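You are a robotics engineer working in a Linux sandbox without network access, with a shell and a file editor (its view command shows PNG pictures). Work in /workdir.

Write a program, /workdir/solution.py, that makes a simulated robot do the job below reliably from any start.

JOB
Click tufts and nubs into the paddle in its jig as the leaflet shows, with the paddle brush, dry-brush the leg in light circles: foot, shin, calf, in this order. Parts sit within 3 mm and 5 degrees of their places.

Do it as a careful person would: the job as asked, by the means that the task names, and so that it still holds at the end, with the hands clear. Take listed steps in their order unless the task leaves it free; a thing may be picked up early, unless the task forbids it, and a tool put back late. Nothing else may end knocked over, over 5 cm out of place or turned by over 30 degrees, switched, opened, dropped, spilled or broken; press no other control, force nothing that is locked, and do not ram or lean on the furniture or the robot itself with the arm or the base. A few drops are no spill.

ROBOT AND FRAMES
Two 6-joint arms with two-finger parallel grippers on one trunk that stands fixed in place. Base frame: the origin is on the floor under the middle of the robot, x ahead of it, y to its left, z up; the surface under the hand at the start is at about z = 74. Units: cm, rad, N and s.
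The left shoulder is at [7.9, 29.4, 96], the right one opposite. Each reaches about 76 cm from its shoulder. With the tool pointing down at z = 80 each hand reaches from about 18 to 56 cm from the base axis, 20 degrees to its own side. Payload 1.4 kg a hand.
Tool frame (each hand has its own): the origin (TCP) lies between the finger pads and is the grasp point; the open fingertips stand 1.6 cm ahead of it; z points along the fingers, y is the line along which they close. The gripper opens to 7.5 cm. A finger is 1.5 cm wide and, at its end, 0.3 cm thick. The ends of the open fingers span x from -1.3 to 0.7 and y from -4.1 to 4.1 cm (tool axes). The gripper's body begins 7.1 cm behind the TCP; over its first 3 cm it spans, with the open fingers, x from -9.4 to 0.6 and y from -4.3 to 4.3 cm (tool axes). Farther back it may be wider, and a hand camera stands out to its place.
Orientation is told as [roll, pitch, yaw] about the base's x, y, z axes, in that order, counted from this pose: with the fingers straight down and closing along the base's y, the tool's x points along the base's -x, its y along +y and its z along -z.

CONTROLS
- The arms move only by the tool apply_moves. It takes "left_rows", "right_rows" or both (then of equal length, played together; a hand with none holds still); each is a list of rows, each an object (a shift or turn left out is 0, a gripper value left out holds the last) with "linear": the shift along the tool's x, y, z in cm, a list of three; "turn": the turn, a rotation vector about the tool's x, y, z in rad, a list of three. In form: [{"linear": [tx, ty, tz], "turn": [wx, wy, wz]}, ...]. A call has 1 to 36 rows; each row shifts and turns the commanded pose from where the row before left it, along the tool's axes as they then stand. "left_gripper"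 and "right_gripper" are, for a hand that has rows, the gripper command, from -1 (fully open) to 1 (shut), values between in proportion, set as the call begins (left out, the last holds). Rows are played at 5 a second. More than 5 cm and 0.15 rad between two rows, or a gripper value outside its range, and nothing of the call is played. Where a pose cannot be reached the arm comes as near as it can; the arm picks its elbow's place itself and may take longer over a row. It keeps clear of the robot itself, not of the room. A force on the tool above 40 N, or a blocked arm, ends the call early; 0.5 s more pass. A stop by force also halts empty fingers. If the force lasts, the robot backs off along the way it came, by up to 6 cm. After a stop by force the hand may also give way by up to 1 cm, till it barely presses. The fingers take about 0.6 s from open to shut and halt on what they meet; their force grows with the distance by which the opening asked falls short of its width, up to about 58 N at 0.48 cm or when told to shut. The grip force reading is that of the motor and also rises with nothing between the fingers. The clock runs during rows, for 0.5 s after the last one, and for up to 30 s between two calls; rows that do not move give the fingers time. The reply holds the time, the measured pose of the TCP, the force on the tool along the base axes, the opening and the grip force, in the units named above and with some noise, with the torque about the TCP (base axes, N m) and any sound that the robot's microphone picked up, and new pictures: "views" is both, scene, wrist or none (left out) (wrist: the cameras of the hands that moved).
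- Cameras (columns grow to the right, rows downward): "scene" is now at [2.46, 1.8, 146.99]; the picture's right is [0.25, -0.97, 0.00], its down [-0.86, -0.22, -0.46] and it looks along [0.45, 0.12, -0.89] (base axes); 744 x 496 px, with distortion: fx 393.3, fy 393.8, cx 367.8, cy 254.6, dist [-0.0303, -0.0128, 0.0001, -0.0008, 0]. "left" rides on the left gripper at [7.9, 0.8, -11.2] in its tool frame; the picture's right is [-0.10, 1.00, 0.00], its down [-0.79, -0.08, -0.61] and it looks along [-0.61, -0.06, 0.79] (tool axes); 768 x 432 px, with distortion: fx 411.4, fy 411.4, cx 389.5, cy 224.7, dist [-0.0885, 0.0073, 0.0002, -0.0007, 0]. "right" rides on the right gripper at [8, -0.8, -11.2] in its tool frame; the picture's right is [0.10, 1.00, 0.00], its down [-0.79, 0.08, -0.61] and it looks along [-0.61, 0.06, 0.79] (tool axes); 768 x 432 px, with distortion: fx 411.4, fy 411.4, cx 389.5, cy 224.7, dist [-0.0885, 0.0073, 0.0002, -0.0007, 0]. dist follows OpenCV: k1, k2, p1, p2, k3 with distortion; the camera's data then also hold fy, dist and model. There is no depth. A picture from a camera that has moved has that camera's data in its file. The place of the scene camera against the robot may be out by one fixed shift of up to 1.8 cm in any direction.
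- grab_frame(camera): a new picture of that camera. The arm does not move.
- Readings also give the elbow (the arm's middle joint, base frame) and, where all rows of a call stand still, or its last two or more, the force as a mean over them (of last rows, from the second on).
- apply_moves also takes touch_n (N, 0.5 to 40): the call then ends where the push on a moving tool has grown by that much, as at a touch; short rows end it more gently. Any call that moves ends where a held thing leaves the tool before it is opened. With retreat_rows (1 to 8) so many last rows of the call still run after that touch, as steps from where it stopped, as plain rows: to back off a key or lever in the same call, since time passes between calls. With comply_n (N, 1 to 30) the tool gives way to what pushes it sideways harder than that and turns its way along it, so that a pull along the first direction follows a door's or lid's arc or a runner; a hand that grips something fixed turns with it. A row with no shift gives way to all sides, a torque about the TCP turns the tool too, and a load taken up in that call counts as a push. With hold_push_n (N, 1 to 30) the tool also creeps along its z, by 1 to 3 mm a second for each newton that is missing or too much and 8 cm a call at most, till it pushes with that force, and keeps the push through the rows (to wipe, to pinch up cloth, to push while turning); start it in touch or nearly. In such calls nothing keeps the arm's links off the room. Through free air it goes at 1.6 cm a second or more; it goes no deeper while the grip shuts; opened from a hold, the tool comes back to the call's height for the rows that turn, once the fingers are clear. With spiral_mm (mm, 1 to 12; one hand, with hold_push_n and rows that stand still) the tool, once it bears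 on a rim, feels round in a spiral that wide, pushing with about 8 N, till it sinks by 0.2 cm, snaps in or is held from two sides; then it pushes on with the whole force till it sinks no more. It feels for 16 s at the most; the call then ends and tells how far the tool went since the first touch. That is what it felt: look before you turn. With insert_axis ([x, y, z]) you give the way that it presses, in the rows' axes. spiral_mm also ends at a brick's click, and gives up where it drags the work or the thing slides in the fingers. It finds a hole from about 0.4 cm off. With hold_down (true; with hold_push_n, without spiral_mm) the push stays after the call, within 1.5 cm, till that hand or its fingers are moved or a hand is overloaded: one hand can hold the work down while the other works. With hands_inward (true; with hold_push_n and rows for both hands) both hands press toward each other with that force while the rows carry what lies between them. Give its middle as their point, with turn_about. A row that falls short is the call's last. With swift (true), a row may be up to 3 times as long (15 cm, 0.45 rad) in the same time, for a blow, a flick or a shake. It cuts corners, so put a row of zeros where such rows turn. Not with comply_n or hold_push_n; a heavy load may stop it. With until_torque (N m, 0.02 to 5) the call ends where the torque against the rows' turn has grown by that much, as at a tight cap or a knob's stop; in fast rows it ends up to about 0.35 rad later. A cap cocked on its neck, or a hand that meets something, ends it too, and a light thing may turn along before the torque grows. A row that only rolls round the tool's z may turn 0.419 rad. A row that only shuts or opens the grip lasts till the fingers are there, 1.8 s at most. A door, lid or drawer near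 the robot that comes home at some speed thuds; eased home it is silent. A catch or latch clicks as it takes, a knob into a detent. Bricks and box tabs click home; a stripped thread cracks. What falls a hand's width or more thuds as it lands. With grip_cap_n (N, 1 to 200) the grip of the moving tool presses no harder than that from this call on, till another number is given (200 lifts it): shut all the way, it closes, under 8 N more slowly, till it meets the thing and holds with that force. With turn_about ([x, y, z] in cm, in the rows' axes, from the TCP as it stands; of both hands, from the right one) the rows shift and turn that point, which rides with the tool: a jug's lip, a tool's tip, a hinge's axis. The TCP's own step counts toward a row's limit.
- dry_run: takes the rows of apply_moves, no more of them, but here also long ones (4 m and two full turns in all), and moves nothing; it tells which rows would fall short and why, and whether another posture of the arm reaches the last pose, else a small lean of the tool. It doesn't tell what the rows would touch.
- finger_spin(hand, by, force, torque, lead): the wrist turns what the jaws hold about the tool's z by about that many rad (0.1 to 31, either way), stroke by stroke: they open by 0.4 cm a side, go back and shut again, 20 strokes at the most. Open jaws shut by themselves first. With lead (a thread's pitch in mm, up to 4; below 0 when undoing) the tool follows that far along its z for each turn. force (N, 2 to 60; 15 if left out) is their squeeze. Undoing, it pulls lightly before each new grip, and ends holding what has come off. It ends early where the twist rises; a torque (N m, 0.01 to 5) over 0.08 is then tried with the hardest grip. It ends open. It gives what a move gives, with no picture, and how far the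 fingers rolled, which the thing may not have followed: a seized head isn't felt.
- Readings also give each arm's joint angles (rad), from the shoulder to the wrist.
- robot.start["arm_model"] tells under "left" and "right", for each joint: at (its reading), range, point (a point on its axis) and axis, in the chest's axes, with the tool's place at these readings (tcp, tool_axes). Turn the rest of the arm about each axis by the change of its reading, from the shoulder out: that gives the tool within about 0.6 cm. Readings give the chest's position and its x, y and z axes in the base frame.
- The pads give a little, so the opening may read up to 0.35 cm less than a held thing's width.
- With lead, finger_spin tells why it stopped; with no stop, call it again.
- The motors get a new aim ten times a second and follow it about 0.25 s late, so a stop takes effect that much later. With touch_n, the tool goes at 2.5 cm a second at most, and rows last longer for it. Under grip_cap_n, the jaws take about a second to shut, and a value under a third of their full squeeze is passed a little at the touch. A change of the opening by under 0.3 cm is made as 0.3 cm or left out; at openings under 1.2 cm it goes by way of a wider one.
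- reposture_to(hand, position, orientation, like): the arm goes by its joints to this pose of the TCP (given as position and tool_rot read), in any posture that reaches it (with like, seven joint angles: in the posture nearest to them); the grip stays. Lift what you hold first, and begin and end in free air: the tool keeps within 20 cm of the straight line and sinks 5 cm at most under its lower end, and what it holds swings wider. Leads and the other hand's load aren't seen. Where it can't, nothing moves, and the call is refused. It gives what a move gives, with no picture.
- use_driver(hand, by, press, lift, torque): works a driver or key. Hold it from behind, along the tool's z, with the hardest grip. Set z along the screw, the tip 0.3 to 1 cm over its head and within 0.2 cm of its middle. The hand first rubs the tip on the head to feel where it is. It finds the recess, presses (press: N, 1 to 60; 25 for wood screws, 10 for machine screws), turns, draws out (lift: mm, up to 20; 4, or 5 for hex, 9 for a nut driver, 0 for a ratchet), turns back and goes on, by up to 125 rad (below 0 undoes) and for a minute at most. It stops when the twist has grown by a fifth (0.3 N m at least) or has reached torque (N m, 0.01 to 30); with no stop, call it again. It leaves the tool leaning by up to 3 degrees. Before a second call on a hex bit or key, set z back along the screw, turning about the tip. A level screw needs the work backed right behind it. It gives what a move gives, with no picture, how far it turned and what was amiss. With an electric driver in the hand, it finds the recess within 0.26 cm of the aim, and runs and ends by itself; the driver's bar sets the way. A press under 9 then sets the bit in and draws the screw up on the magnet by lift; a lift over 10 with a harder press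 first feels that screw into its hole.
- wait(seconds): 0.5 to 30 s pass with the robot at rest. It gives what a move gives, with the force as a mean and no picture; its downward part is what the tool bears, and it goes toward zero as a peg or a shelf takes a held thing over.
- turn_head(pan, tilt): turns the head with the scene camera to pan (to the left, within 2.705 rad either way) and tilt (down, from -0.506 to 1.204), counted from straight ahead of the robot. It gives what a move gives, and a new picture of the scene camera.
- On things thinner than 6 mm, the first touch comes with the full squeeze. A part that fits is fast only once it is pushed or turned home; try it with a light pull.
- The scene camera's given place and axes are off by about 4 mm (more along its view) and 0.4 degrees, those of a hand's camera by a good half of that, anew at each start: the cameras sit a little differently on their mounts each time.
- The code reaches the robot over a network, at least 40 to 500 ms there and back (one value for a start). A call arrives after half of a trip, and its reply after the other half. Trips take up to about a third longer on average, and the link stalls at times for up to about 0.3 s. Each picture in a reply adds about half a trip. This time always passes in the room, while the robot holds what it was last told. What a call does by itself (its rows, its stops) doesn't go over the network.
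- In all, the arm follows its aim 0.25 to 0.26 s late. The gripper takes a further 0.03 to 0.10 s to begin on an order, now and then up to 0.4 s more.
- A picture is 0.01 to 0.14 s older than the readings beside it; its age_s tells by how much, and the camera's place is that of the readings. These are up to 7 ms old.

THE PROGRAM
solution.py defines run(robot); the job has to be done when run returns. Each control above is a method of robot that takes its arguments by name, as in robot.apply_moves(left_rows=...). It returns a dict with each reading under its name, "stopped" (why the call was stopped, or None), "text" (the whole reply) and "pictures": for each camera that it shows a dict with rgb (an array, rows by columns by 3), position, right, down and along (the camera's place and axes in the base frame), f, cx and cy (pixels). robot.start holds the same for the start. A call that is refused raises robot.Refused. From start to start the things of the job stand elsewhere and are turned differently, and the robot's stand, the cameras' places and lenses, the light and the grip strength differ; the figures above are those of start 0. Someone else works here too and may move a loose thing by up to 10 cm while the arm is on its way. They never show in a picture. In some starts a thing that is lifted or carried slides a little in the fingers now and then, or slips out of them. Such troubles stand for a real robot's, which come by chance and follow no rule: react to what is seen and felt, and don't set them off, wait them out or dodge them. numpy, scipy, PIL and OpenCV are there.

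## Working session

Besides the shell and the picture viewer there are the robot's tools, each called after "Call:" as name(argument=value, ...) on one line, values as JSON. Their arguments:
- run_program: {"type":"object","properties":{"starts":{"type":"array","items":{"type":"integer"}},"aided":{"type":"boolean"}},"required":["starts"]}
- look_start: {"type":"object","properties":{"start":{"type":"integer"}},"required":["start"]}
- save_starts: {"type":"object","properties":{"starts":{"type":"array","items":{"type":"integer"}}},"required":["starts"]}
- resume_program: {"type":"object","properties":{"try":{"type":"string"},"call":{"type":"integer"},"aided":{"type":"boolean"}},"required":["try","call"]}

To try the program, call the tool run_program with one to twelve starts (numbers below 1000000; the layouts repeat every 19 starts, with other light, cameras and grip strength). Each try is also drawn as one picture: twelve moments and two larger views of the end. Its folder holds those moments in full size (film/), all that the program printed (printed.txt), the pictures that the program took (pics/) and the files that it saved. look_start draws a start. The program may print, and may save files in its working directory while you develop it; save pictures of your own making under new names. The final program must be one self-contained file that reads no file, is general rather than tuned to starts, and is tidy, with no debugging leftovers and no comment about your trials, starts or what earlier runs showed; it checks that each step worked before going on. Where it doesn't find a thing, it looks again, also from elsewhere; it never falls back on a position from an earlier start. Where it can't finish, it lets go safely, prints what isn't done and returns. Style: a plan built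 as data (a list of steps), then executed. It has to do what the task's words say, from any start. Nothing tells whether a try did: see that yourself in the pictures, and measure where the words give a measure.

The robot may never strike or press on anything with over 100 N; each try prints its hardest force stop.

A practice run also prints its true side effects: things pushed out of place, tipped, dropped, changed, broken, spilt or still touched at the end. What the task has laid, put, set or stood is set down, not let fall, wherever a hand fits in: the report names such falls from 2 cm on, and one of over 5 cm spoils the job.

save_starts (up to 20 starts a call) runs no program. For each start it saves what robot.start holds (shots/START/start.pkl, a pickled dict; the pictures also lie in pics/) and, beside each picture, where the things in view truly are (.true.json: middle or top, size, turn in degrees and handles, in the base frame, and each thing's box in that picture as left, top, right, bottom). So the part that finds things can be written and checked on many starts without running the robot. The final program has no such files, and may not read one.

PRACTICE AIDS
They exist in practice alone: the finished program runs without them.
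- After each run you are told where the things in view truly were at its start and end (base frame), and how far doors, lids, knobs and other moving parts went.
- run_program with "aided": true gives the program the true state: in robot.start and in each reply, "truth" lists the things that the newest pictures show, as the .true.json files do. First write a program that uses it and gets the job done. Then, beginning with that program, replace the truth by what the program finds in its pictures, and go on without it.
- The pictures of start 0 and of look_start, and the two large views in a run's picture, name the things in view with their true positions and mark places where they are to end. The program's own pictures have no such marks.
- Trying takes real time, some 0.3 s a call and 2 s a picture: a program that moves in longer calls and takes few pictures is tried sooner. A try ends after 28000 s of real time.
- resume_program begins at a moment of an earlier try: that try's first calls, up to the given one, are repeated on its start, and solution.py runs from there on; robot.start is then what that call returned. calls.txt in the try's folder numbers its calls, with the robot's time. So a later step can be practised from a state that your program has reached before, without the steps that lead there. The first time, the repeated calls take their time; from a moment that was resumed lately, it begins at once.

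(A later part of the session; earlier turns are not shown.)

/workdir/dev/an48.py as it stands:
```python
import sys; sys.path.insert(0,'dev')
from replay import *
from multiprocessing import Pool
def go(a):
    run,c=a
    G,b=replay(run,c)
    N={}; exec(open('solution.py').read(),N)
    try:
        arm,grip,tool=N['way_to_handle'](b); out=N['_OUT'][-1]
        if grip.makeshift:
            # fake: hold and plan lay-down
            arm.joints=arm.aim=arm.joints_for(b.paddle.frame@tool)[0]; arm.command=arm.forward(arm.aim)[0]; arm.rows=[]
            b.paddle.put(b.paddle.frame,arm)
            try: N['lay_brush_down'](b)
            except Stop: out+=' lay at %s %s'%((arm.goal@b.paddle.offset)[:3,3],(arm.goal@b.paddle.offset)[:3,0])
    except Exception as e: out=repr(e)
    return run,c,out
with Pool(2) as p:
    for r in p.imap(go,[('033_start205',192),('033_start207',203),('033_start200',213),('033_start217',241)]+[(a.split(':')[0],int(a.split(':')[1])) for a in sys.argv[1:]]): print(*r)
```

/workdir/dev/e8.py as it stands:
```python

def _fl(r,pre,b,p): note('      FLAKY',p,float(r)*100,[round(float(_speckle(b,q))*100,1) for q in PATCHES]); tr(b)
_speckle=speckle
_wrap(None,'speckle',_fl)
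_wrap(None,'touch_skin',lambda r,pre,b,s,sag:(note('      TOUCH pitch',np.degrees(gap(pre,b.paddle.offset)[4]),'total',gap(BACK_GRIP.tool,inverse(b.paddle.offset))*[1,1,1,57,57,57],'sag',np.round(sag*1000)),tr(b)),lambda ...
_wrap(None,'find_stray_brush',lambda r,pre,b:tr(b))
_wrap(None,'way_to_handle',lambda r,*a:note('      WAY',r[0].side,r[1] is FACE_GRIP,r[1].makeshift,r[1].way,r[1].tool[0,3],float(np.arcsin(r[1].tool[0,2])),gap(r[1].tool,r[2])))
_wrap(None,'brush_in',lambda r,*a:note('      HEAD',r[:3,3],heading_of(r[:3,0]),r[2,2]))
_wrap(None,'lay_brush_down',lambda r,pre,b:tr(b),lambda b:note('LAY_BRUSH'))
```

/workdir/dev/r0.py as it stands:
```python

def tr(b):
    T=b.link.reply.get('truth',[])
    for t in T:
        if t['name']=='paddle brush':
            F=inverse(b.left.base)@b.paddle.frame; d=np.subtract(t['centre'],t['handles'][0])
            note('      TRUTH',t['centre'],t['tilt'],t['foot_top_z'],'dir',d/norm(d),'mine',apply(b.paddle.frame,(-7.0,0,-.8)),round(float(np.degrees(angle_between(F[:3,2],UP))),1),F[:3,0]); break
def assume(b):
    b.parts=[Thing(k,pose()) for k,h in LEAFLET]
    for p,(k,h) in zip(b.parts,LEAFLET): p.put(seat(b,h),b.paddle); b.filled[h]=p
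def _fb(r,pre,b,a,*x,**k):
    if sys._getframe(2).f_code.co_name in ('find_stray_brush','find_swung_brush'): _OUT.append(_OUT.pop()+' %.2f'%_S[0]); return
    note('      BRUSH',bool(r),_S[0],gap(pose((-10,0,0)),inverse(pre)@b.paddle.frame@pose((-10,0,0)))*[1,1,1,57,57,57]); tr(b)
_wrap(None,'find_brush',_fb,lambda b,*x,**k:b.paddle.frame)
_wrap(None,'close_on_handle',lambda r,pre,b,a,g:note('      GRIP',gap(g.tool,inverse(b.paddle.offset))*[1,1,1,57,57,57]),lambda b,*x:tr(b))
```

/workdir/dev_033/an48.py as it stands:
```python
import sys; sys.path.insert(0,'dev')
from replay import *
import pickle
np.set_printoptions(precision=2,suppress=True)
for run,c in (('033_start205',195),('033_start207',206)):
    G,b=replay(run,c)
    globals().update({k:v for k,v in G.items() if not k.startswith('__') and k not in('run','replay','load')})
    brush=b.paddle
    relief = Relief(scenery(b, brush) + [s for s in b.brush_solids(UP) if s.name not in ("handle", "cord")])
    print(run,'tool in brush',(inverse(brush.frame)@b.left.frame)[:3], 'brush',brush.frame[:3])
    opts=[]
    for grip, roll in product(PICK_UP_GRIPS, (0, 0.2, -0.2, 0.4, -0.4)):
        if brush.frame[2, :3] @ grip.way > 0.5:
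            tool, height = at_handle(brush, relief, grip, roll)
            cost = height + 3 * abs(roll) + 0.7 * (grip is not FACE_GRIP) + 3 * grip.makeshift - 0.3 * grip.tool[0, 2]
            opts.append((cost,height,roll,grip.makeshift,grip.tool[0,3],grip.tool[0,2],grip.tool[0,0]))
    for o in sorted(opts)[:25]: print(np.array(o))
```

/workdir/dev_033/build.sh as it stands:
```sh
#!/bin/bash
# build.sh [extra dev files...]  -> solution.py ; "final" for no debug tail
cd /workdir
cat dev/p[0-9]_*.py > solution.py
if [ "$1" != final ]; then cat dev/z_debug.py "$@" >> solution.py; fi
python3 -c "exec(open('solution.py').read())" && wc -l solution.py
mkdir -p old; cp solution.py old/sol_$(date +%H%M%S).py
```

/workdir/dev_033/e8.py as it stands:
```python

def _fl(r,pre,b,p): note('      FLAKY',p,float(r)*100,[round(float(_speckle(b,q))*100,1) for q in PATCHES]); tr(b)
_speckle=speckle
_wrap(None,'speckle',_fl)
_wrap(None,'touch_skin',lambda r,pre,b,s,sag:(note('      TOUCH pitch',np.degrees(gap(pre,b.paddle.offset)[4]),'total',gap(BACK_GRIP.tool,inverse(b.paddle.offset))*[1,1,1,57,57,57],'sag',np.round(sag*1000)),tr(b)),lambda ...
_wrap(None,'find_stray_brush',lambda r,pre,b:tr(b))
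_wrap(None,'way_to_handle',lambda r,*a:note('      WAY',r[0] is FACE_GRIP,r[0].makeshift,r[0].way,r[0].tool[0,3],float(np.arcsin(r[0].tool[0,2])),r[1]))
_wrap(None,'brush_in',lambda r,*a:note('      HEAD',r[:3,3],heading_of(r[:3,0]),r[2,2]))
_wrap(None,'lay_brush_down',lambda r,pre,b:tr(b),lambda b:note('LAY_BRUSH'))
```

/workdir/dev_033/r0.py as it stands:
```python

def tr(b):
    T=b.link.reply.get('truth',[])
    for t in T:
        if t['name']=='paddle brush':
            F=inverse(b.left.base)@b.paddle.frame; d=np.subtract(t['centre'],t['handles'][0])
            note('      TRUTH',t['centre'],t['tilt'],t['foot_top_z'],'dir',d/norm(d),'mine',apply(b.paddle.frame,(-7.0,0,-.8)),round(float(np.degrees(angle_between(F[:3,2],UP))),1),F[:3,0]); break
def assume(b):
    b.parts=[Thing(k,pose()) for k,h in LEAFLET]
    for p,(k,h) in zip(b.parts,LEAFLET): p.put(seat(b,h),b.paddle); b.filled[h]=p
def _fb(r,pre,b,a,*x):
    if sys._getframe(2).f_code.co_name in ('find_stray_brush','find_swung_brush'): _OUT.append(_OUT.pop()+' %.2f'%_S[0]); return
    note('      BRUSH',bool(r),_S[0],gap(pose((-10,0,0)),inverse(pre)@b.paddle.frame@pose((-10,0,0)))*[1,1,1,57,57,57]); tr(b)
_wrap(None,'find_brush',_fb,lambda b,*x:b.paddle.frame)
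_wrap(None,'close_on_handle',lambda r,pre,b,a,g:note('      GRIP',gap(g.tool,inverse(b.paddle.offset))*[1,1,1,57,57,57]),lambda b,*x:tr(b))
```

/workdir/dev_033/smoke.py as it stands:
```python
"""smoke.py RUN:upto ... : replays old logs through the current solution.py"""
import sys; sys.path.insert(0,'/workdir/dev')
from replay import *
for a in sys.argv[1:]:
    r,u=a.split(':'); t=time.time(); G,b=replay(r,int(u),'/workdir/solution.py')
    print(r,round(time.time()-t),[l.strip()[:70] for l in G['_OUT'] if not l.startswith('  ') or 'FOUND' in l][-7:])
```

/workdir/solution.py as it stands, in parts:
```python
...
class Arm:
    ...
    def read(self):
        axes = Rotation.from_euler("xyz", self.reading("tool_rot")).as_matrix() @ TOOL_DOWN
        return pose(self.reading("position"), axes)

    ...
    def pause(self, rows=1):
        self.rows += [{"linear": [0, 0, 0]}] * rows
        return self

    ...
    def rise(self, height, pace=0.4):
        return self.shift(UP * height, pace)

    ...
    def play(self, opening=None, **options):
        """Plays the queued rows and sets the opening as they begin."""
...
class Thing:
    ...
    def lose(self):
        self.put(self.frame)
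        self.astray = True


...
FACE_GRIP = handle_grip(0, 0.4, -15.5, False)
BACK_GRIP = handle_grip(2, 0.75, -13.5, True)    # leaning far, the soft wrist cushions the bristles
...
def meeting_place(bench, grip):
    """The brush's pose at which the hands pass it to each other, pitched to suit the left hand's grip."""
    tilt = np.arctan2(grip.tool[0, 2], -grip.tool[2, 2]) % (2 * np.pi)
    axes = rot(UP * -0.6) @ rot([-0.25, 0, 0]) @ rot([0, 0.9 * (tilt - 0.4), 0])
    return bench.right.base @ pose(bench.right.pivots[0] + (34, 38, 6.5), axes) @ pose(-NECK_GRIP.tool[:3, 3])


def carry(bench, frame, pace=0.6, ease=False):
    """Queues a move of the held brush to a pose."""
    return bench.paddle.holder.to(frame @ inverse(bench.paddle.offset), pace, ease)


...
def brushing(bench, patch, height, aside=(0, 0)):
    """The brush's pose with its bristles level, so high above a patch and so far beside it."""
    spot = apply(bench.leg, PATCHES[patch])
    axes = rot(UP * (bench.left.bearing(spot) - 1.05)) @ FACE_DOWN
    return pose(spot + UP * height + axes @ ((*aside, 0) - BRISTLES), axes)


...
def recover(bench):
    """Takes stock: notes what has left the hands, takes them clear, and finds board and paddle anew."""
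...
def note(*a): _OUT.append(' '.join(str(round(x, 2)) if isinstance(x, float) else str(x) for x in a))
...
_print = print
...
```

```bash
cd /workdir; python3 dev/an48.py 033_start202:217 033_start202:188 2>&1 | grep -v Mishap | cut -c1-260; python3 dev/replay.py 1 1.0 full 033_start202:217 | tail -1
```

```text
033_start205 192       WAY left False True [0.00 0.00 1.00] -9.5 0.0 [-0.06 -0.16 0.90 0.20 0.00 -0.00] lay at [-12.00 -14.00 81.20] [0.74 -0.67 0.00]
033_start207 203       WAY left False True [0.00 -1.00 0.00] -9.5 0.0 [-0.05 -0.89 -0.15 -0.00 -0.00 0.00] lay at [-12.50 1.00 82.46] [-0.68 0.73 0.00]
033_start200 213       WAY left False True [0.00 0.00 1.00] -9.5 -0.4 [0.01 -0.01 0.96 0.40 -0.00 0.00] lay at [-12.00 -14.00 82.89] [-0.41 -0.91 -0.00]
033_start217 241       WAY left False False [0.00 -0.00 -1.00] -17.6 -0.2 [-0.00 -0.00 0.00 0.00 -0.00 -0.00]
033_start202 217       WAY right False True [0.00 0.00 1.00] -14.0 0.0 [-0.03 0.28 1.23 -0.40 0.00 0.00] lay at [-7.00 -14.00 81.28] [0.69 0.72 -0.00]
033_start202 188       WAY left True False [0.00 0.00 1.00] -15.5 0.4 [0.00 -0.00 0.00 0.00 0.00 -0.00]
Mishap while trying to hold: the brush lies so that the hand can't take it.
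```

View /workdir/v/a.png

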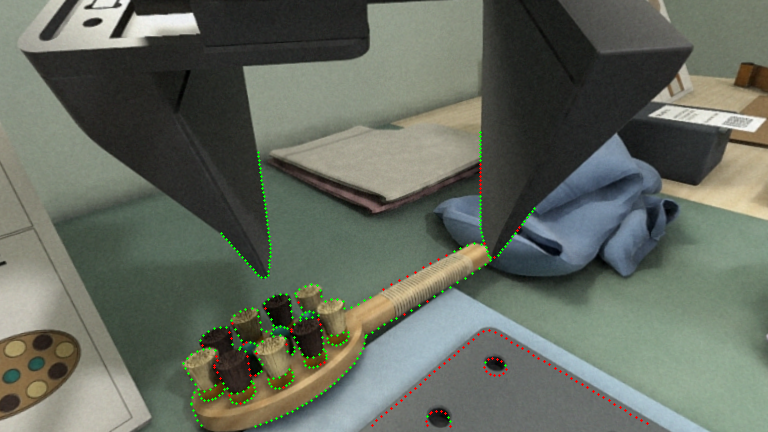

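```bash
cd /workdir; cat > dev/e18.py <<'E'
# practice only: open the hand at some poses, to try the recovery
def drop(b,kind):
    arm=b.left; note('DROP',kind)
    if kind==0: carry(b,meeting_place(b,BACK_GRIP)).play()
    if kind==1: arm.rise(8,0.8); carry(b,meeting_place(b,FACE_GRIP)).play()
    if kind==2: carry(b,brushing(b,"shin",7,(10,6))).play()
    b.paddle.lose()
    with suppress(Failed): arm.pause(4).play(3.5)
    recover(b)
def drop2(b):
    k=int(abs(b.link.robot.start['left_position'][0])*100)%3
    drop(b,(0,2,3)[k])
_H=("hold",hold_brush,(BACK_GRIP,))
PLAN=PLAN[:19]+[("drop",drop,(1,)),_H,("drop",drop2,()),_H]+PLAN[20:]
ATTEMPTS=4
E
dev/build.sh dev/r0.py dev/e8.py dev/e18.py; python3 -c "
exec(open('solution.py').read()); _print([t for t,_,_ in PLAN[16:]])"; python3 dev/smoke.py 028_start117:30
```

```text
1985 solution.py
['click a pale part into the fourth left hole', 'see where the leg lies now', 'take the brush', 'drop', 'hold', 'drop', 'hold', 'brush the foot', 'brush the shin', 'brush the calf', 'turn the bristles up', 'put the brush back', 'make sure that all parts are still in', 'take the hands away']
028_start117 5 ['== check the left hand against the board', '== click a nub part into the middle far hole', 'PICK left nub [-14.30 -22.50 75.90] [0.00 0.28 1.40]', 'INSERT 78.2 [1.76 0.15 80.41] [0.00 0.27]', '== click a nub part into the middle hole', 'PICK left nub [0.70 -11.50 75.90] [0.00 0.28 1.40]', 'INSERT 78.2 [-0.77 0.03 80.17] [0.26 0.27]']
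```

Call:
run_program(starts=[200,202,205,207,208,211,212,213,214,215], aided=true)

```text
start 200: the program ran to its end; ended at 851 s after 335 calls; force stops 0; side effects: none; picture: runs/034_start200/film.png
truly, at the start (base frame, cm): massage nub middle [42.0, -17.2, 77.2], turned -90.0 degrees; massage nub middle [49.5, -22.7, 77.2], turned -90.0 degrees; massage nub middle [57.0, -6.2, 77.2], turned -90.0 degrees; pale bristle tuft middle [42.0, -6.2, 77.5], turned -90.0 degrees; dark bristle tuft middle [49.5, -11.7, 77.5], turned -90.0 degrees; pale bristle tuft middle [57.0, -22.7, 77.5], turned -90.0 degrees; dark bristle tuft middle [42.0, -22.7, 77.5], turned -90.0 degrees; pale bristle tuft middle [49.5, -17.2, 77.5], turned -90.0 degrees; dark bristle tuft middle [57.0, -17.2, 77.5], turned -90.0 degrees; pale bristle tuft middle [57.0, -11.7, 77.5], turned -90.0 degrees; dark bristle tuft middle [42.0, -11.7, 77.5], turned -90.0 degrees; pale bristle tuft middle [49.5, -6.2, 77.5], turned -90.0 degrees; paddle brush middle [49.3, 5.3, 77.4], turned -90.0 degrees; practice leg middle [49.5, 34.3, 77.3], turned -90.0 degrees; brush work board middle [49.5, 13.8, 75.7], turned -90.0 degrees; purple face cloth middle [40.2, -46.6, 76.8], its own corners [[42.5, -35.3, 74.3], [46.1, -47.0, 74.5], [36.8, -58.0, 74.3], [46.6, -44.8, 78.6]], 21% lying open
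truly, at the end (base frame, cm): massage nub middle [58.5, 5.2, 78.8], turned -62.0 degrees; massage nub middle [54.1, 5.1, 78.8], turned -78.0 degrees; massage nub middle [56.3, 5.2, 78.8], turned -73.0 degrees; pale bristle tuft middle [61.2, 5.2, 79.1], turned -68.0 degrees; dark bristle tuft middle [59.8, 7.0, 79.1], turned -82.0 degrees; pale bristle tuft middle [53.0, 6.9, 79.1], turned -78.0 degrees; dark bristle tuft middle [59.8, 3.3, 79.1], turned -17.0 degrees; pale bristle tuft middle [57.6, 2.6, 79.1], turned -87.0 degrees; dark bristle tuft middle [55.2, 2.7, 79.1], turned -69.0 degrees; pale bristle tuft middle [53.0, 3.4, 79.1], turned -77.0 degrees; dark bristle tuft middle [55.2, 7.6, 79.1], turned -78.0 degrees; pale bristle tuft middle [57.6, 7.7, 79.1], turned -56.0 degrees; paddle brush middle [49.3, 5.1, 77.4], turned -90.0 degrees; practice leg middle [49.5, 34.3, 77.3], turned -90.0 degrees; purple face cloth middle [40.2, -46.6, 76.8], its own corners [[42.5, -35.3, 74.3], [46.1, -47.0, 74.5], [36.8, -58.0, 74.3], [46.6, -44.8, 78.6]], 21% lying open; rose soap pack middle [37.5, -69.5, 75.4], turned -87.0 degrees
Done.

start 202: the program ran to its end; ended at 721 s after 285 calls; force stops 0; side effects: none; picture: runs/034_start202/film.png
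truly, at the start (base frame, cm): massage nub middle [32.0, -7.2, 77.2], turned -90.0 degrees; massage nub middle [39.5, -12.7, 77.2], turned -90.0 degrees; massage nub middle [47.0, 3.8, 77.2], turned -90.0 degrees; pale bristle tuft middle [32.0, 3.8, 77.5], turned -90.0 degrees; dark bristle tuft middle [39.5, -1.7, 77.5], turned -90.0 degrees; pale bristle tuft middle [47.0, -12.7, 77.5], turned -90.0 degrees; dark bristle tuft middle [32.0, -12.7, 77.5], turned -90.0 degrees; pale bristle tuft middle [39.5, -7.2, 77.5], turned -90.0 degrees; dark bristle tuft middle [47.0, -7.2, 77.5], turned -90.0 degrees; pale bristle tuft middle [47.0, -1.7, 77.5], turned -90.0 degrees; dark bristle tuft middle [32.0, -1.7, 77.5], turned -90.0 degrees; pale bristle tuft middle [39.5, 3.8, 77.5], turned -90.0 degrees; paddle brush middle [39.3, 15.3, 77.4], turned -90.0 degrees; practice leg middle [34.5, 43.7, 77.3], turned -85.0 degrees; purple face cloth middle [30.2, -36.6, 76.8], its own corners [[32.5, -25.3, 74.3], [36.1, -37.0, 74.5], [26.8, -48.0, 74.3], [36.6, -34.8, 78.6]], 21% lying open; brush work board middle [39.5, 23.8, 75.7], turned -90.0 degrees
truly, at the end (base frame, cm): massage nub middle [48.6, 15.1, 78.8], turned -55.0 degrees; massage nub middle [46.4, 15.1, 78.8], turned -45.0 degrees; massage nub middle [44.2, 15.1, 78.8], turned -57.0 degrees; pale bristle tuft middle [51.3, 15.1, 79.1], turned -64.0 degrees; dark bristle tuft middle [45.3, 12.6, 79.1], turned -69.0 degrees; pale bristle tuft middle [43.1, 13.3, 79.1], turned -47.0 degrees; dark bristle tuft middle [50.0, 16.9, 79.1], turned -76.0 degrees; pale bristle tuft middle [47.7, 17.6, 79.1], turned -58.0 degrees; dark bristle tuft middle [45.3, 17.6, 79.1], turned -71.0 degrees; pale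 bristle tuft middle [43.1, 16.8, 79.1], turned -63.0 degrees; dark bristle tuft middle [50.0, 13.3, 79.1], turned -132.0 degrees; pale bristle tuft middle [47.7, 12.5, 79.1], turned -45.0 degrees; paddle brush middle [39.4, 15.0, 77.4], turned -90.0 degrees; practice leg middle [34.5, 43.7, 77.3], turned -85.0 degrees; purple face cloth middle [30.2, -36.6, 76.8], its own corners [[32.5, -25.3, 74.3], [36.1, -37.0, 74.5], [26.8, -48.0, 74.3], [36.6, -34.8, 78.6]], 21% lying open; rose soap pack middle [27.5, -59.5, 75.4], turned -87.0 degrees
Done.

start 205: the program ran to its end; ended at 767 s after 291 calls; force stops 0; side effects: none; picture: runs/034_start205/film.png
truly, at the start (base frame, cm): massage nub middle [37.0, -7.2, 77.2], turned -90.0 degrees; massage nub middle [44.5, -12.7, 77.2], turned -90.0 degrees; massage nub middle [52.0, 3.8, 77.2], turned -90.0 degrees; pale bristle tuft middle [37.0, 3.8, 77.5], turned -90.0 degrees; dark bristle tuft middle [44.5, -1.7, 77.5], turned -90.0 degrees; pale bristle tuft middle [52.0, -12.7, 77.5], turned -90.0 degrees; dark bristle tuft middle [37.0, -12.7, 77.5], turned -90.0 degrees; pale bristle tuft middle [44.5, -7.2, 77.5], turned -90.0 degrees; dark bristle tuft middle [52.0, -7.2, 77.5], turned -90.0 degrees; pale bristle tuft middle [52.0, -1.7, 77.5], turned -90.0 degrees; dark bristle tuft middle [37.0, -1.7, 77.5], turned -90.0 degrees; pale bristle tuft middle [44.5, 3.8, 77.5], turned -90.0 degrees; paddle brush middle [44.3, 15.3, 77.4], turned -90.0 degrees; practice leg middle [44.5, 44.3, 77.3], turned -90.0 degrees; brush work board middle [44.5, 23.8, 75.7], turned -90.0 degrees; purple face cloth middle [35.2, -36.6, 76.8], its own corners [[37.5, -25.3, 74.3], [41.1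, -37.0, 74.5], [31.8, -48.0, 74.3], [41.6, -34.8, 78.6]], 21% lying open
truly, at the end (base frame, cm): massage nub middle [53.8, 15.2, 78.8], turned -56.0 degrees; massage nub middle [49.5, 15.2, 78.8], turned -45.0 degrees; massage nub middle [51.6, 15.2, 78.8], turned -63.0 degrees; pale bristle tuft middle [56.5, 15.2, 79.1], turned -63.0 degrees; dark bristle tuft middle [50.5, 12.7, 79.1], turned -69.0 degrees; pale bristle tuft middle [48.3, 16.9, 79.1], turned -62.0 degrees; dark bristle tuft middle [55.2, 17.0, 79.1], turned -78.0 degrees; pale bristle tuft middle [52.9, 17.7, 79.1], turned -58.0 degrees; dark bristle tuft middle [50.5, 17.7, 79.1], turned -64.0 degrees; pale bristle tuft middle [48.3, 13.4, 79.1], turned -41.0 degrees; dark bristle tuft middle [55.2, 13.4, 79.1], turned -11.0 degrees; pale bristle tuft middle [52.9, 12.7, 79.1], turned -46.0 degrees; paddle brush middle [44.6, 15.1, 77.4], turned -90.0 degrees; practice leg middle [44.5, 44.3, 77.3], turned -90.0 degrees; purple face cloth middle [35.2, -36.6, 76.8], its own corners [[37.5, -25.3, 74.3], [41.1, -37.0, 74.5], [31.8, -48.0, 74.3], [41.6, -34.8, 78.6]], 21% lying open; rose soap pack middle [32.5, -59.5, 75.4], turned -87.0 degrees
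Done.

start 207: the program ran to its end; ended at 1089 s after 360 calls; force stops 0; side effects: none; picture: runs/034_start207/film.png
truly, at the start (base frame, cm): massage nub middle [37.0, -12.2, 77.2], turned -90.0 degrees; massage nub middle [44.5, -17.7, 77.2], turned -90.0 degrees; massage nub middle [52.0, -1.2, 77.2], turned -90.0 degrees; pale bristle tuft middle [37.0, -1.2, 77.5], turned -90.0 degrees; dark bristle tuft middle [44.5, -6.7, 77.5], turned -90.0 degrees; pale bristle tuft middle [52.0, -17.7, 77.5], turned -90.0 degrees; dark bristle tuft middle [37.0, -17.7, 77.5], turned -90.0 degrees; pale bristle tuft middle [44.5, -12.2, 77.5], turned -90.0 degrees; dark bristle tuft middle [52.0, -12.2, 77.5], turned -90.0 degrees; pale bristle tuft middle [52.0, -6.7, 77.5], turned -90.0 degrees; dark bristle tuft middle [37.0, -6.7, 77.5], turned -90.0 degrees; pale bristle tuft middle [44.5, -1.2, 77.5], turned -90.0 degrees; paddle brush middle [44.3, 10.3, 77.4], turned -90.0 degrees; practice leg middle [41.1, 39.1, 77.3], turned -78.0 degrees; brush work board middle [44.5, 18.8, 75.7], turned -90.0 degrees; purple face cloth middle [35.3, -41.5, 76.8], its own corners [[37.5, -30.3, 74.3], [41.1, -42.0, 74.5], [31.8, -53.0, 74.3], [41.6, -39.8, 78.6]], 21% lying open
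truly, at the end (base frame, cm): massage nub middle [53.7, 10.1, 78.8], turned -59.0 degrees; massage nub middle [49.3, 10.1, 78.8], turned -77.0 degrees; massage nub middle [51.5, 10.1, 78.8], turned -56.0 degrees; pale bristle tuft middle [52.7, 7.6, 79.1], turned -39.0 degrees; dark bristle tuft middle [50.3, 12.6, 79.1], turned -79.0 degrees; pale bristle tuft middle [48.1, 8.4, 79.1], turned -75.0 degrees; dark bristle tuft middle [55.0, 8.3, 79.1], turned 2.0 degrees; pale bristle tuft middle [56.4, 10.1, 79.1], turned -63.0 degrees; dark bristle tuft middle [50.4, 7.6, 79.1], turned -69.0 degrees; pale bristle tuft middle [48.1, 11.8, 79.1], turned -64.0 degrees; dark bristle tuft middle [55.0, 11.9, 79.1], turned -73.0 degrees; pale bristle tuft middle [52.7, 12.6, 79.1], turned -69.0 degrees; paddle brush middle [44.4, 10.1, 77.4], turned -90.0 degrees; practice leg middle [41.1, 39.1, 77.3], turned -78.0 degrees; purple face cloth middle [35.3, -41.5, 76.8], its own corners [[37.5, -30.3, 74.3], [41.1, -42.0, 74.5], [31.8, -53.0, 74.3], [41.6, -39.8, 78.6]], 21% lying open; rose soap pack middle [32.5, -64.5, 75.4], turned -87.0 degrees
Mishap while trying to hold: the brush is not to be seen.
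Mishap while trying to hold: the brush is not to be seen.
Mishap while trying to put the brush back: stopped in row 5 (left hand): the held thing left the tool.
Done.

start 208: the program ran to its end; ended at 841 s after 326 calls; force stops 1, the hardest at 51 N; side effects: none; picture: runs/034_start208/film.png
truly, at the start (base frame, cm): massage nub middle [32.0, -7.2, 77.2], turned -90.0 degrees; massage nub middle [39.5, -12.7, 77.2], turned -90.0 degrees; massage nub middle [47.0, 3.8, 77.2], turned -90.0 degrees; pale bristle tuft middle [32.0, 3.8, 77.5], turned -90.0 degrees; dark bristle tuft middle [39.5, -1.7, 77.5], turned -90.0 degrees; pale bristle tuft middle [47.0, -12.7, 77.5], turned -90.0 degrees; dark bristle tuft middle [32.0, -12.7, 77.5], turned -90.0 degrees; pale bristle tuft middle [39.5, -7.2, 77.5], turned -90.0 degrees; dark bristle tuft middle [47.0, -7.2, 77.5], turned -90.0 degrees; pale bristle tuft middle [47.0, -1.7, 77.5], turned -90.0 degrees; dark bristle tuft middle [32.0, -1.7, 77.5], turned -90.0 degrees; pale bristle tuft middle [39.5, 3.8, 77.5], turned -90.0 degrees; paddle brush middle [39.3, 15.3, 77.4], turned -90.0 degrees; practice leg middle [39.5, 44.3, 77.3], turned -90.0 degrees; brush work board middle [39.5, 23.8, 75.7], turned -90.0 degrees; purple face cloth middle [30.3, -36.5, 76.8], its own corners [[32.5, -25.3, 74.3], [36.1, -37.0, 74.5], [26.8, -48.0, 74.3], [36.6, -34.8, 78.6]], 21% lying open
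truly, at the end (base frame, cm): massage nub middle [48.6, 15.1, 78.8], turned -54.0 degrees; massage nub middle [44.2, 15.1, 78.8], turned -39.0 degrees; massage nub middle [46.4, 15.1, 78.8], turned -56.0 degrees; pale bristle tuft middle [51.3, 15.1, 79.1], turned -62.0 degrees; dark bristle tuft middle [45.3, 17.6, 79.1], turned -85.0 degrees; pale bristle tuft middle [43.1, 13.4, 79.1], turned -91.0 degrees; dark bristle tuft middle [50.0, 16.9, 79.1], turned -75.0 degrees; pale bristle tuft middle [47.7, 17.6, 79.1], turned -59.0 degrees; dark bristle tuft middle [45.3, 12.6, 79.1], turned -69.0 degrees; pale bristle tuft middle [43.1, 16.8, 79.1], turned -64.0 degrees; dark bristle tuft middle [50.0, 13.2, 79.1], turned -132.0 degrees; pale bristle tuft middle [47.7, 12.5, 79.1], turned -44.0 degrees; paddle brush middle [39.4, 15.1, 77.4], turned -90.0 degrees; practice leg middle [39.5, 44.3, 77.3], turned -90.0 degrees; purple face cloth middle [30.3, -36.5, 76.8], its own corners [[32.5, -25.3, 74.3], [36.1, -37.0, 74.5], [26.8, -48.0, 74.3], [36.6, -34.8, 78.6]], 21% lying open; rose soap pack middle [27.5, -59.5, 75.4], turned -87.0 degrees
Mishap while trying to hold: the left hand missed the handle.
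Mishap while trying to hold: stopped in row 6 (left hand): the force on the tool passed its limit at 51 N (the readings are from after the stop).
Done.

start 211: the program ran to its end; ended at 851 s after 347 calls; force stops 1, the hardest at 47 N; side effects: none; picture: runs/034_start211/film.png
truly, at the start (base frame, cm): massage nub middle [42.0, -17.2, 77.2], turned -90.0 degrees; massage nub middle [49.5, -22.7, 77.2], turned -90.0 degrees; massage nub middle [57.0, -6.2, 77.2], turned -90.0 degrees; pale bristle tuft middle [42.0, -6.2, 77.5], turned -90.0 degrees; dark bristle tuft middle [49.5, -11.7, 77.5], turned -90.0 degrees; pale bristle tuft middle [57.0, -22.7, 77.5], turned -90.0 degrees; dark bristle tuft middle [42.0, -22.7, 77.5], turned -90.0 degrees; pale bristle tuft middle [49.5, -17.2, 77.5], turned -90.0 degrees; dark bristle tuft middle [57.0, -17.2, 77.5], turned -90.0 degrees; pale bristle tuft middle [57.0, -11.7, 77.5], turned -90.0 degrees; dark bristle tuft middle [42.0, -11.7, 77.5], turned -90.0 degrees; pale bristle tuft middle [49.5, -6.2, 77.5], turned -90.0 degrees; paddle brush middle [49.3, 5.3, 77.4], turned -90.0 degrees; practice leg middle [49.5, 34.3, 77.3], turned -90.0 degrees; purple face cloth middle [40.2, -46.6, 76.8], its own corners [[42.5, -35.3, 74.3], [46.1, -47.0, 74.5], [36.8, -58.0, 74.3], [46.6, -44.8, 78.6]], 21% lying open; brush work board middle [49.5, 13.8, 75.7], turned -90.0 degrees
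truly, at the end (base frame, cm): massage nub middle [58.7, 5.1, 78.8], turned -61.0 degrees; massage nub middle [54.3, 5.1, 78.8], turned -83.0 degrees; massage nub middle [56.5, 5.1, 78.8], turned -78.0 degrees; pale bristle tuft middle [61.4, 5.1, 79.1], turned -68.0 degrees; dark bristle tuft middle [60.0, 6.9, 79.1], turned -82.0 degrees; pale bristle tuft middle [53.1, 6.8, 79.1], turned -66.0 degrees; dark bristle tuft middle [60.0, 3.3, 79.1], turned -58.0 degrees; pale bristle tuft middle [57.8, 2.6, 79.1], turned -87.0 degrees; dark bristle tuft middle [55.4, 2.6, 79.1], turned -70.0 degrees; pale bristle tuft middle [53.1, 3.4, 79.1], turned -94.0 degrees; dark bristle tuft middle [55.4, 7.6, 79.1], turned -79.0 degrees; pale bristle tuft middle [57.7, 7.6, 79.1], turned -57.0 degrees; paddle brush middle [49.4, 5.1, 77.4], turned -90.0 degrees; practice leg middle [50.2, 34.1, 77.3], turned -89.0 degrees; purple face cloth middle [40.2, -46.6, 76.8], its own corners [[42.5, -35.3, 74.3], [46.1, -47.0, 74.5], [36.8, -58.0, 74.3], [46.6, -44.8, 78.6]], 21% lying open; rose soap pack middle [37.5, -69.5, 75.4], turned -87.0 degrees
Mishap while trying to hold: the left hand missed the handle.
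Mishap while trying to hold: stopped in row 6 (left hand): the force on the tool passed its limit at 47 N (the readings are from after the stop).
Done.

start 212: the program ran to its end; ended at 733 s after 282 calls; force stops 0; side effects: none; picture: runs/034_start212/film.png
truly, at the start (base frame, cm): massage nub middle [32.0, -7.2, 77.2], turned -90.0 degrees; massage nub middle [39.5, -12.7, 77.2], turned -90.0 degrees; massage nub middle [47.0, 3.8, 77.2], turned -90.0 degrees; pale bristle tuft middle [32.0, 3.8, 77.5], turned -90.0 degrees; dark bristle tuft middle [39.5, -1.7, 77.5], turned -90.0 degrees; pale bristle tuft middle [47.0, -12.7, 77.5], turned -90.0 degrees; dark bristle tuft middle [32.0, -12.7, 77.5], turned -90.0 degrees; pale bristle tuft middle [39.5, -7.2, 77.5], turned -90.0 degrees; dark bristle tuft middle [47.0, -7.2, 77.5], turned -90.0 degrees; pale bristle tuft middle [47.0, -1.7, 77.5], turned -90.0 degrees; dark bristle tuft middle [32.0, -1.7, 77.5], turned -90.0 degrees; pale bristle tuft middle [39.5, 3.8, 77.5], turned -90.0 degrees; paddle brush middle [39.3, 15.3, 77.4], turned -90.0 degrees; practice leg middle [39.5, 44.3, 77.3], turned -90.0 degrees; brush work board middle [39.5, 23.8, 75.7], turned -90.0 degrees; purple face cloth middle [30.3, -36.5, 76.8], its own corners [[32.5, -25.3, 74.3], [36.1, -37.0, 74.5], [26.8, -48.0, 74.3], [36.6, -34.8, 78.6]], 21% lying open
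truly, at the end (base frame, cm): massage nub middle [48.6, 15.1, 78.8], turned -55.0 degrees; massage nub middle [44.2, 15.1, 78.8], turned -39.0 degrees; massage nub middle [46.4, 15.1, 78.8], turned -63.0 degrees; pale bristle tuft middle [51.3, 15.1, 79.1], turned -62.0 degrees; dark bristle tuft middle [45.3, 12.6, 79.1], turned -69.0 degrees; pale bristle tuft middle [43.1, 16.8, 79.1], turned -63.0 degrees; dark bristle tuft middle [50.0, 16.9, 79.1], turned -75.0 degrees; pale bristle tuft middle [47.7, 17.6, 79.1], turned -59.0 degrees; dark bristle tuft middle [45.3, 17.6, 79.1], turned -79.0 degrees; pale bristle tuft middle [43.1, 13.4, 79.1], turned -35.0 degrees; dark bristle tuft middle [50.0, 13.3, 79.1], turned -131.0 degrees; pale bristle tuft middle [47.7, 12.6, 79.1], turned -45.0 degrees; paddle brush middle [39.4, 15.1, 77.4], turned -90.0 degrees; practice leg middle [39.5, 44.3, 77.3], turned -90.0 degrees; purple face cloth middle [30.3, -36.5, 76.8], its own corners [[32.5, -25.3, 74.3], [36.1, -37.0, 74.5], [26.8, -48.0, 74.3], [36.6, -34.8, 78.6]], 21% lying open; rose soap pack middle [27.5, -59.5, 75.4], turned -87.0 degrees
Done.

start 213: the program ran to its end; ended at 812 s after 296 calls; force stops 0; side effects: none; picture: runs/034_start213/film.png
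truly, at the start (base frame, cm): massage nub middle [32.0, -7.2, 77.2], turned -90.0 degrees; massage nub middle [39.5, -12.7, 77.2], turned -90.0 degrees; massage nub middle [47.0, 3.8, 77.2], turned -90.0 degrees; pale bristle tuft middle [32.0, 3.8, 77.5], turned -90.0 degrees; dark bristle tuft middle [39.5, -1.7, 77.5], turned -90.0 degrees; pale bristle tuft middle [47.0, -12.7, 77.5], turned -90.0 degrees; dark bristle tuft middle [32.0, -12.7, 77.5], turned -90.0 degrees; pale bristle tuft middle [39.5, -7.2, 77.5], turned -90.0 degrees; dark bristle tuft middle [47.0, -7.2, 77.5], turned -90.0 degrees; pale bristle tuft middle [47.0, -1.7, 77.5], turned -90.0 degrees; dark bristle tuft middle [32.0, -1.7, 77.5], turned -90.0 degrees; pale bristle tuft middle [39.5, 3.8, 77.5], turned -90.0 degrees; paddle brush middle [39.3, 15.3, 77.4], turned -90.0 degrees; practice leg middle [39.5, 44.3, 77.3], turned -90.0 degrees; purple face cloth middle [30.2, -36.6, 76.8], its own corners [[32.5, -25.3, 74.3], [36.1, -37.0, 74.5], [26.8, -48.0, 74.3], [36.6, -34.8, 78.6]], 21% lying open; brush work board middle [39.5, 23.8, 75.7], turned -90.0 degrees
truly, at the end (base frame, cm): massage nub middle [48.6, 15.1, 78.8], turned -53.0 degrees; massage nub middle [46.4, 15.1, 78.8], turned -37.0 degrees; massage nub middle [44.2, 15.1, 78.8], turned -57.0 degrees; pale bristle tuft middle [51.3, 15.1, 79.1], turned -62.0 degrees; dark bristle tuft middle [45.3, 12.6, 79.1], turned -69.0 degrees; pale bristle tuft middle [43.1, 16.8, 79.1], turned -63.0 degrees; dark bristle tuft middle [50.0, 16.9, 79.1], turned -73.0 degrees; pale bristle tuft middle [47.7, 17.6, 79.1], turned -57.0 degrees; dark bristle tuft middle [45.3, 17.6, 79.1], turned -64.0 degrees; pale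 bristle tuft middle [43.1, 13.4, 79.1], turned -39.0 degrees; dark bristle tuft middle [50.0, 13.2, 79.1], turned -130.0 degrees; pale bristle tuft middle [47.7, 12.5, 79.1], turned -44.0 degrees; paddle brush middle [39.4, 15.1, 77.4], turned -90.0 degrees; practice leg middle [39.5, 44.3, 77.3], turned -90.0 degrees; purple face cloth middle [30.2, -36.6, 76.8], its own corners [[32.5, -25.3, 74.3], [36.1, -37.0, 74.5], [26.8, -48.0, 74.3], [36.6, -34.8, 78.6]], 21% lying open; rose soap pack middle [27.5, -59.5, 75.4], turned -87.0 degrees
Done.

start 214: the program ran to its end; ended at 791 s after 319 calls; force stops 4, the hardest at 49 N; side effects: none; picture: runs/034_start214/film.png
truly, at the start (base frame, cm): massage nub middle [32.0, -2.2, 77.2], turned -90.0 degrees; massage nub middle [39.5, -7.7, 77.2], turned -90.0 degrees; massage nub middle [47.0, 8.8, 77.2], turned -90.0 degrees; pale bristle tuft middle [32.0, 8.8, 77.5], turned -90.0 degrees; dark bristle tuft middle [39.5, 3.3, 77.5], turned -90.0 degrees; pale bristle tuft middle [47.0, -7.7, 77.5], turned -90.0 degrees; dark bristle tuft middle [32.0, -7.7, 77.5], turned -90.0 degrees; pale bristle tuft middle [39.5, -2.2, 77.5], turned -90.0 degrees; dark bristle tuft middle [47.0, -2.2, 77.5], turned -90.0 degrees; pale bristle tuft middle [47.0, 3.3, 77.5], turned -90.0 degrees; dark bristle tuft middle [32.0, 3.3, 77.5], turned -90.0 degrees; pale bristle tuft middle [39.5, 8.8, 77.5], turned -90.0 degrees; paddle brush middle [39.3, 20.3, 77.4], turned -90.0 degrees; practice leg middle [39.5, 49.3, 77.3], turned -90.0 degrees; brush work board middle [39.5, 28.8, 75.7], turned -90.0 degrees; purple face cloth middle [30.3, -31.5, 76.8], its own corners [[32.5, -20.3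, 74.3], [36.1, -32.0, 74.5], [26.8, -43.0, 74.3], [36.6, -29.8, 78.6]], 21% lying open
truly, at the end (base frame, cm): massage nub middle [48.7, 20.1, 78.8], turned -52.0 degrees; massage nub middle [46.5, 20.1, 78.8], turned -40.0 degrees; massage nub middle [44.3, 20.1, 78.8], turned -62.0 degrees; pale bristle tuft middle [51.4, 20.2, 79.1], turned -62.0 degrees; dark bristle tuft middle [45.4, 17.6, 79.1], turned -74.0 degrees; pale bristle tuft middle [43.2, 21.8, 79.1], turned -58.0 degrees; dark bristle tuft middle [50.0, 22.0, 79.1], turned -80.0 degrees; pale bristle tuft middle [47.8, 22.7, 79.1], turned -55.0 degrees; dark bristle tuft middle [45.4, 22.6, 79.1], turned -32.0 degrees; pale bristle tuft middle [43.2, 18.4, 79.1], turned -44.0 degrees; dark bristle tuft middle [50.1, 18.3, 79.1], turned -1.0 degrees; pale bristle tuft middle [47.8, 17.6, 79.1], turned -51.0 degrees; paddle brush middle [39.5, 20.1, 77.4], turned -90.0 degrees; practice leg middle [39.5, 49.3, 77.3], turned -90.0 degrees; rose soap pack middle [27.5, -54.5, 75.4], turned -87.0 degrees; purple face cloth middle [30.3, -31.5, 76.8], its own corners [[32.5, -20.3, 74.3], [36.1, -32.0, 74.5], [26.8, -43.0, 74.3], [36.6, -29.8, 78.6]], 21% lying open
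Mishap while trying to hold: stopped in row 4 (left hand): the force on the tool passed its limit at 49 N (the readings are from after the stop) (hand on the robot's body).
Mishap while trying to hold: stopped in row 4 (left hand): the force on the tool passed its limit at 48 N (the readings are from after the stop) (hand on the robot's body).
Mishap while trying to hold: stopped in row 4 (left hand): the force on the tool passed its limit at 47 N (the readings are from after the stop) (hand on the robot's body).
Mishap while trying to hold: stopped in row 7 (left hand): the force on the tool passed its limit at 43 N (the readings are from after the stop).
Done.

start 215: the program ran to its end; ended at 672 s after 280 calls; force stops 0; side effects: none; picture: runs/034_start215/film.png
truly, at the start (base frame, cm): massage nub middle [32.0, -7.2, 77.2], turned -90.0 degrees; massage nub middle [39.5, -12.7, 77.2], turned -90.0 degrees; massage nub middle [47.0, 3.8, 77.2], turned -90.0 degrees; pale bristle tuft middle [32.0, 3.8, 77.5], turned -90.0 degrees; dark bristle tuft middle [39.5, -1.7, 77.5], turned -90.0 degrees; pale bristle tuft middle [47.0, -12.7, 77.5], turned -90.0 degrees; dark bristle tuft middle [32.0, -12.7, 77.5], turned -90.0 degrees; pale bristle tuft middle [39.5, -7.2, 77.5], turned -90.0 degrees; dark bristle tuft middle [47.0, -7.2, 77.5], turned -90.0 degrees; pale bristle tuft middle [47.0, -1.7, 77.5], turned -90.0 degrees; dark bristle tuft middle [32.0, -1.7, 77.5], turned -90.0 degrees; pale bristle tuft middle [39.5, 3.8, 77.5], turned -90.0 degrees; paddle brush middle [39.3, 15.3, 77.4], turned -90.0 degrees; practice leg middle [39.5, 44.3, 77.3], turned -90.0 degrees; brush work board middle [39.5, 23.8, 75.7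], turned -90.0 degrees; purple face cloth middle [30.2, -36.6, 76.8], its own corners [[32.5, -25.3, 74.3], [36.1, -37.0, 74.5], [26.8, -48.0, 74.3], [36.6, -34.8, 78.6]], 21% lying open
truly, at the end (base frame, cm): massage nub middle [48.7, 15.2, 78.8], turned -53.0 degrees; massage nub middle [44.3, 15.1, 78.8], turned -44.0 degrees; massage nub middle [46.5, 15.1, 78.8], turned -62.0 degrees; pale bristle tuft middle [51.4, 15.2, 79.1], turned -61.0 degrees; dark bristle tuft middle [45.4, 12.6, 79.1], turned -68.0 degrees; pale bristle tuft middle [43.1, 16.8, 79.1], turned -61.0 degrees; dark bristle tuft middle [50.0, 17.0, 79.1], turned -75.0 degrees; pale bristle tuft middle [47.7, 17.7, 79.1], turned -57.0 degrees; dark bristle tuft middle [45.3, 17.6, 79.1], turned -76.0 degrees; pale bristle tuft middle [43.1, 13.4, 79.1], turned -38.0 degrees; dark bristle tuft middle [50.0, 13.3, 79.1], turned -9.0 degrees; pale bristle tuft middle [47.8, 12.6, 79.1], turned -43.0 degrees; paddle brush middle [39.4, 15.1, 77.4], turned -90.0 degrees; practice leg middle [39.5, 44.3, 77.3], turned -90.0 degrees; purple face cloth middle [30.2, -36.6, 76.8], its own corners [[32.5, -25.3, 74.3], [36.1, -37.0, 74.5], [26.8, -48.0, 74.3], [36.6, -34.8, 78.6]], 21% lying open; rose soap pack middle [27.5, -59.5, 75.4], turned -87.0 degrees
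Done.
```

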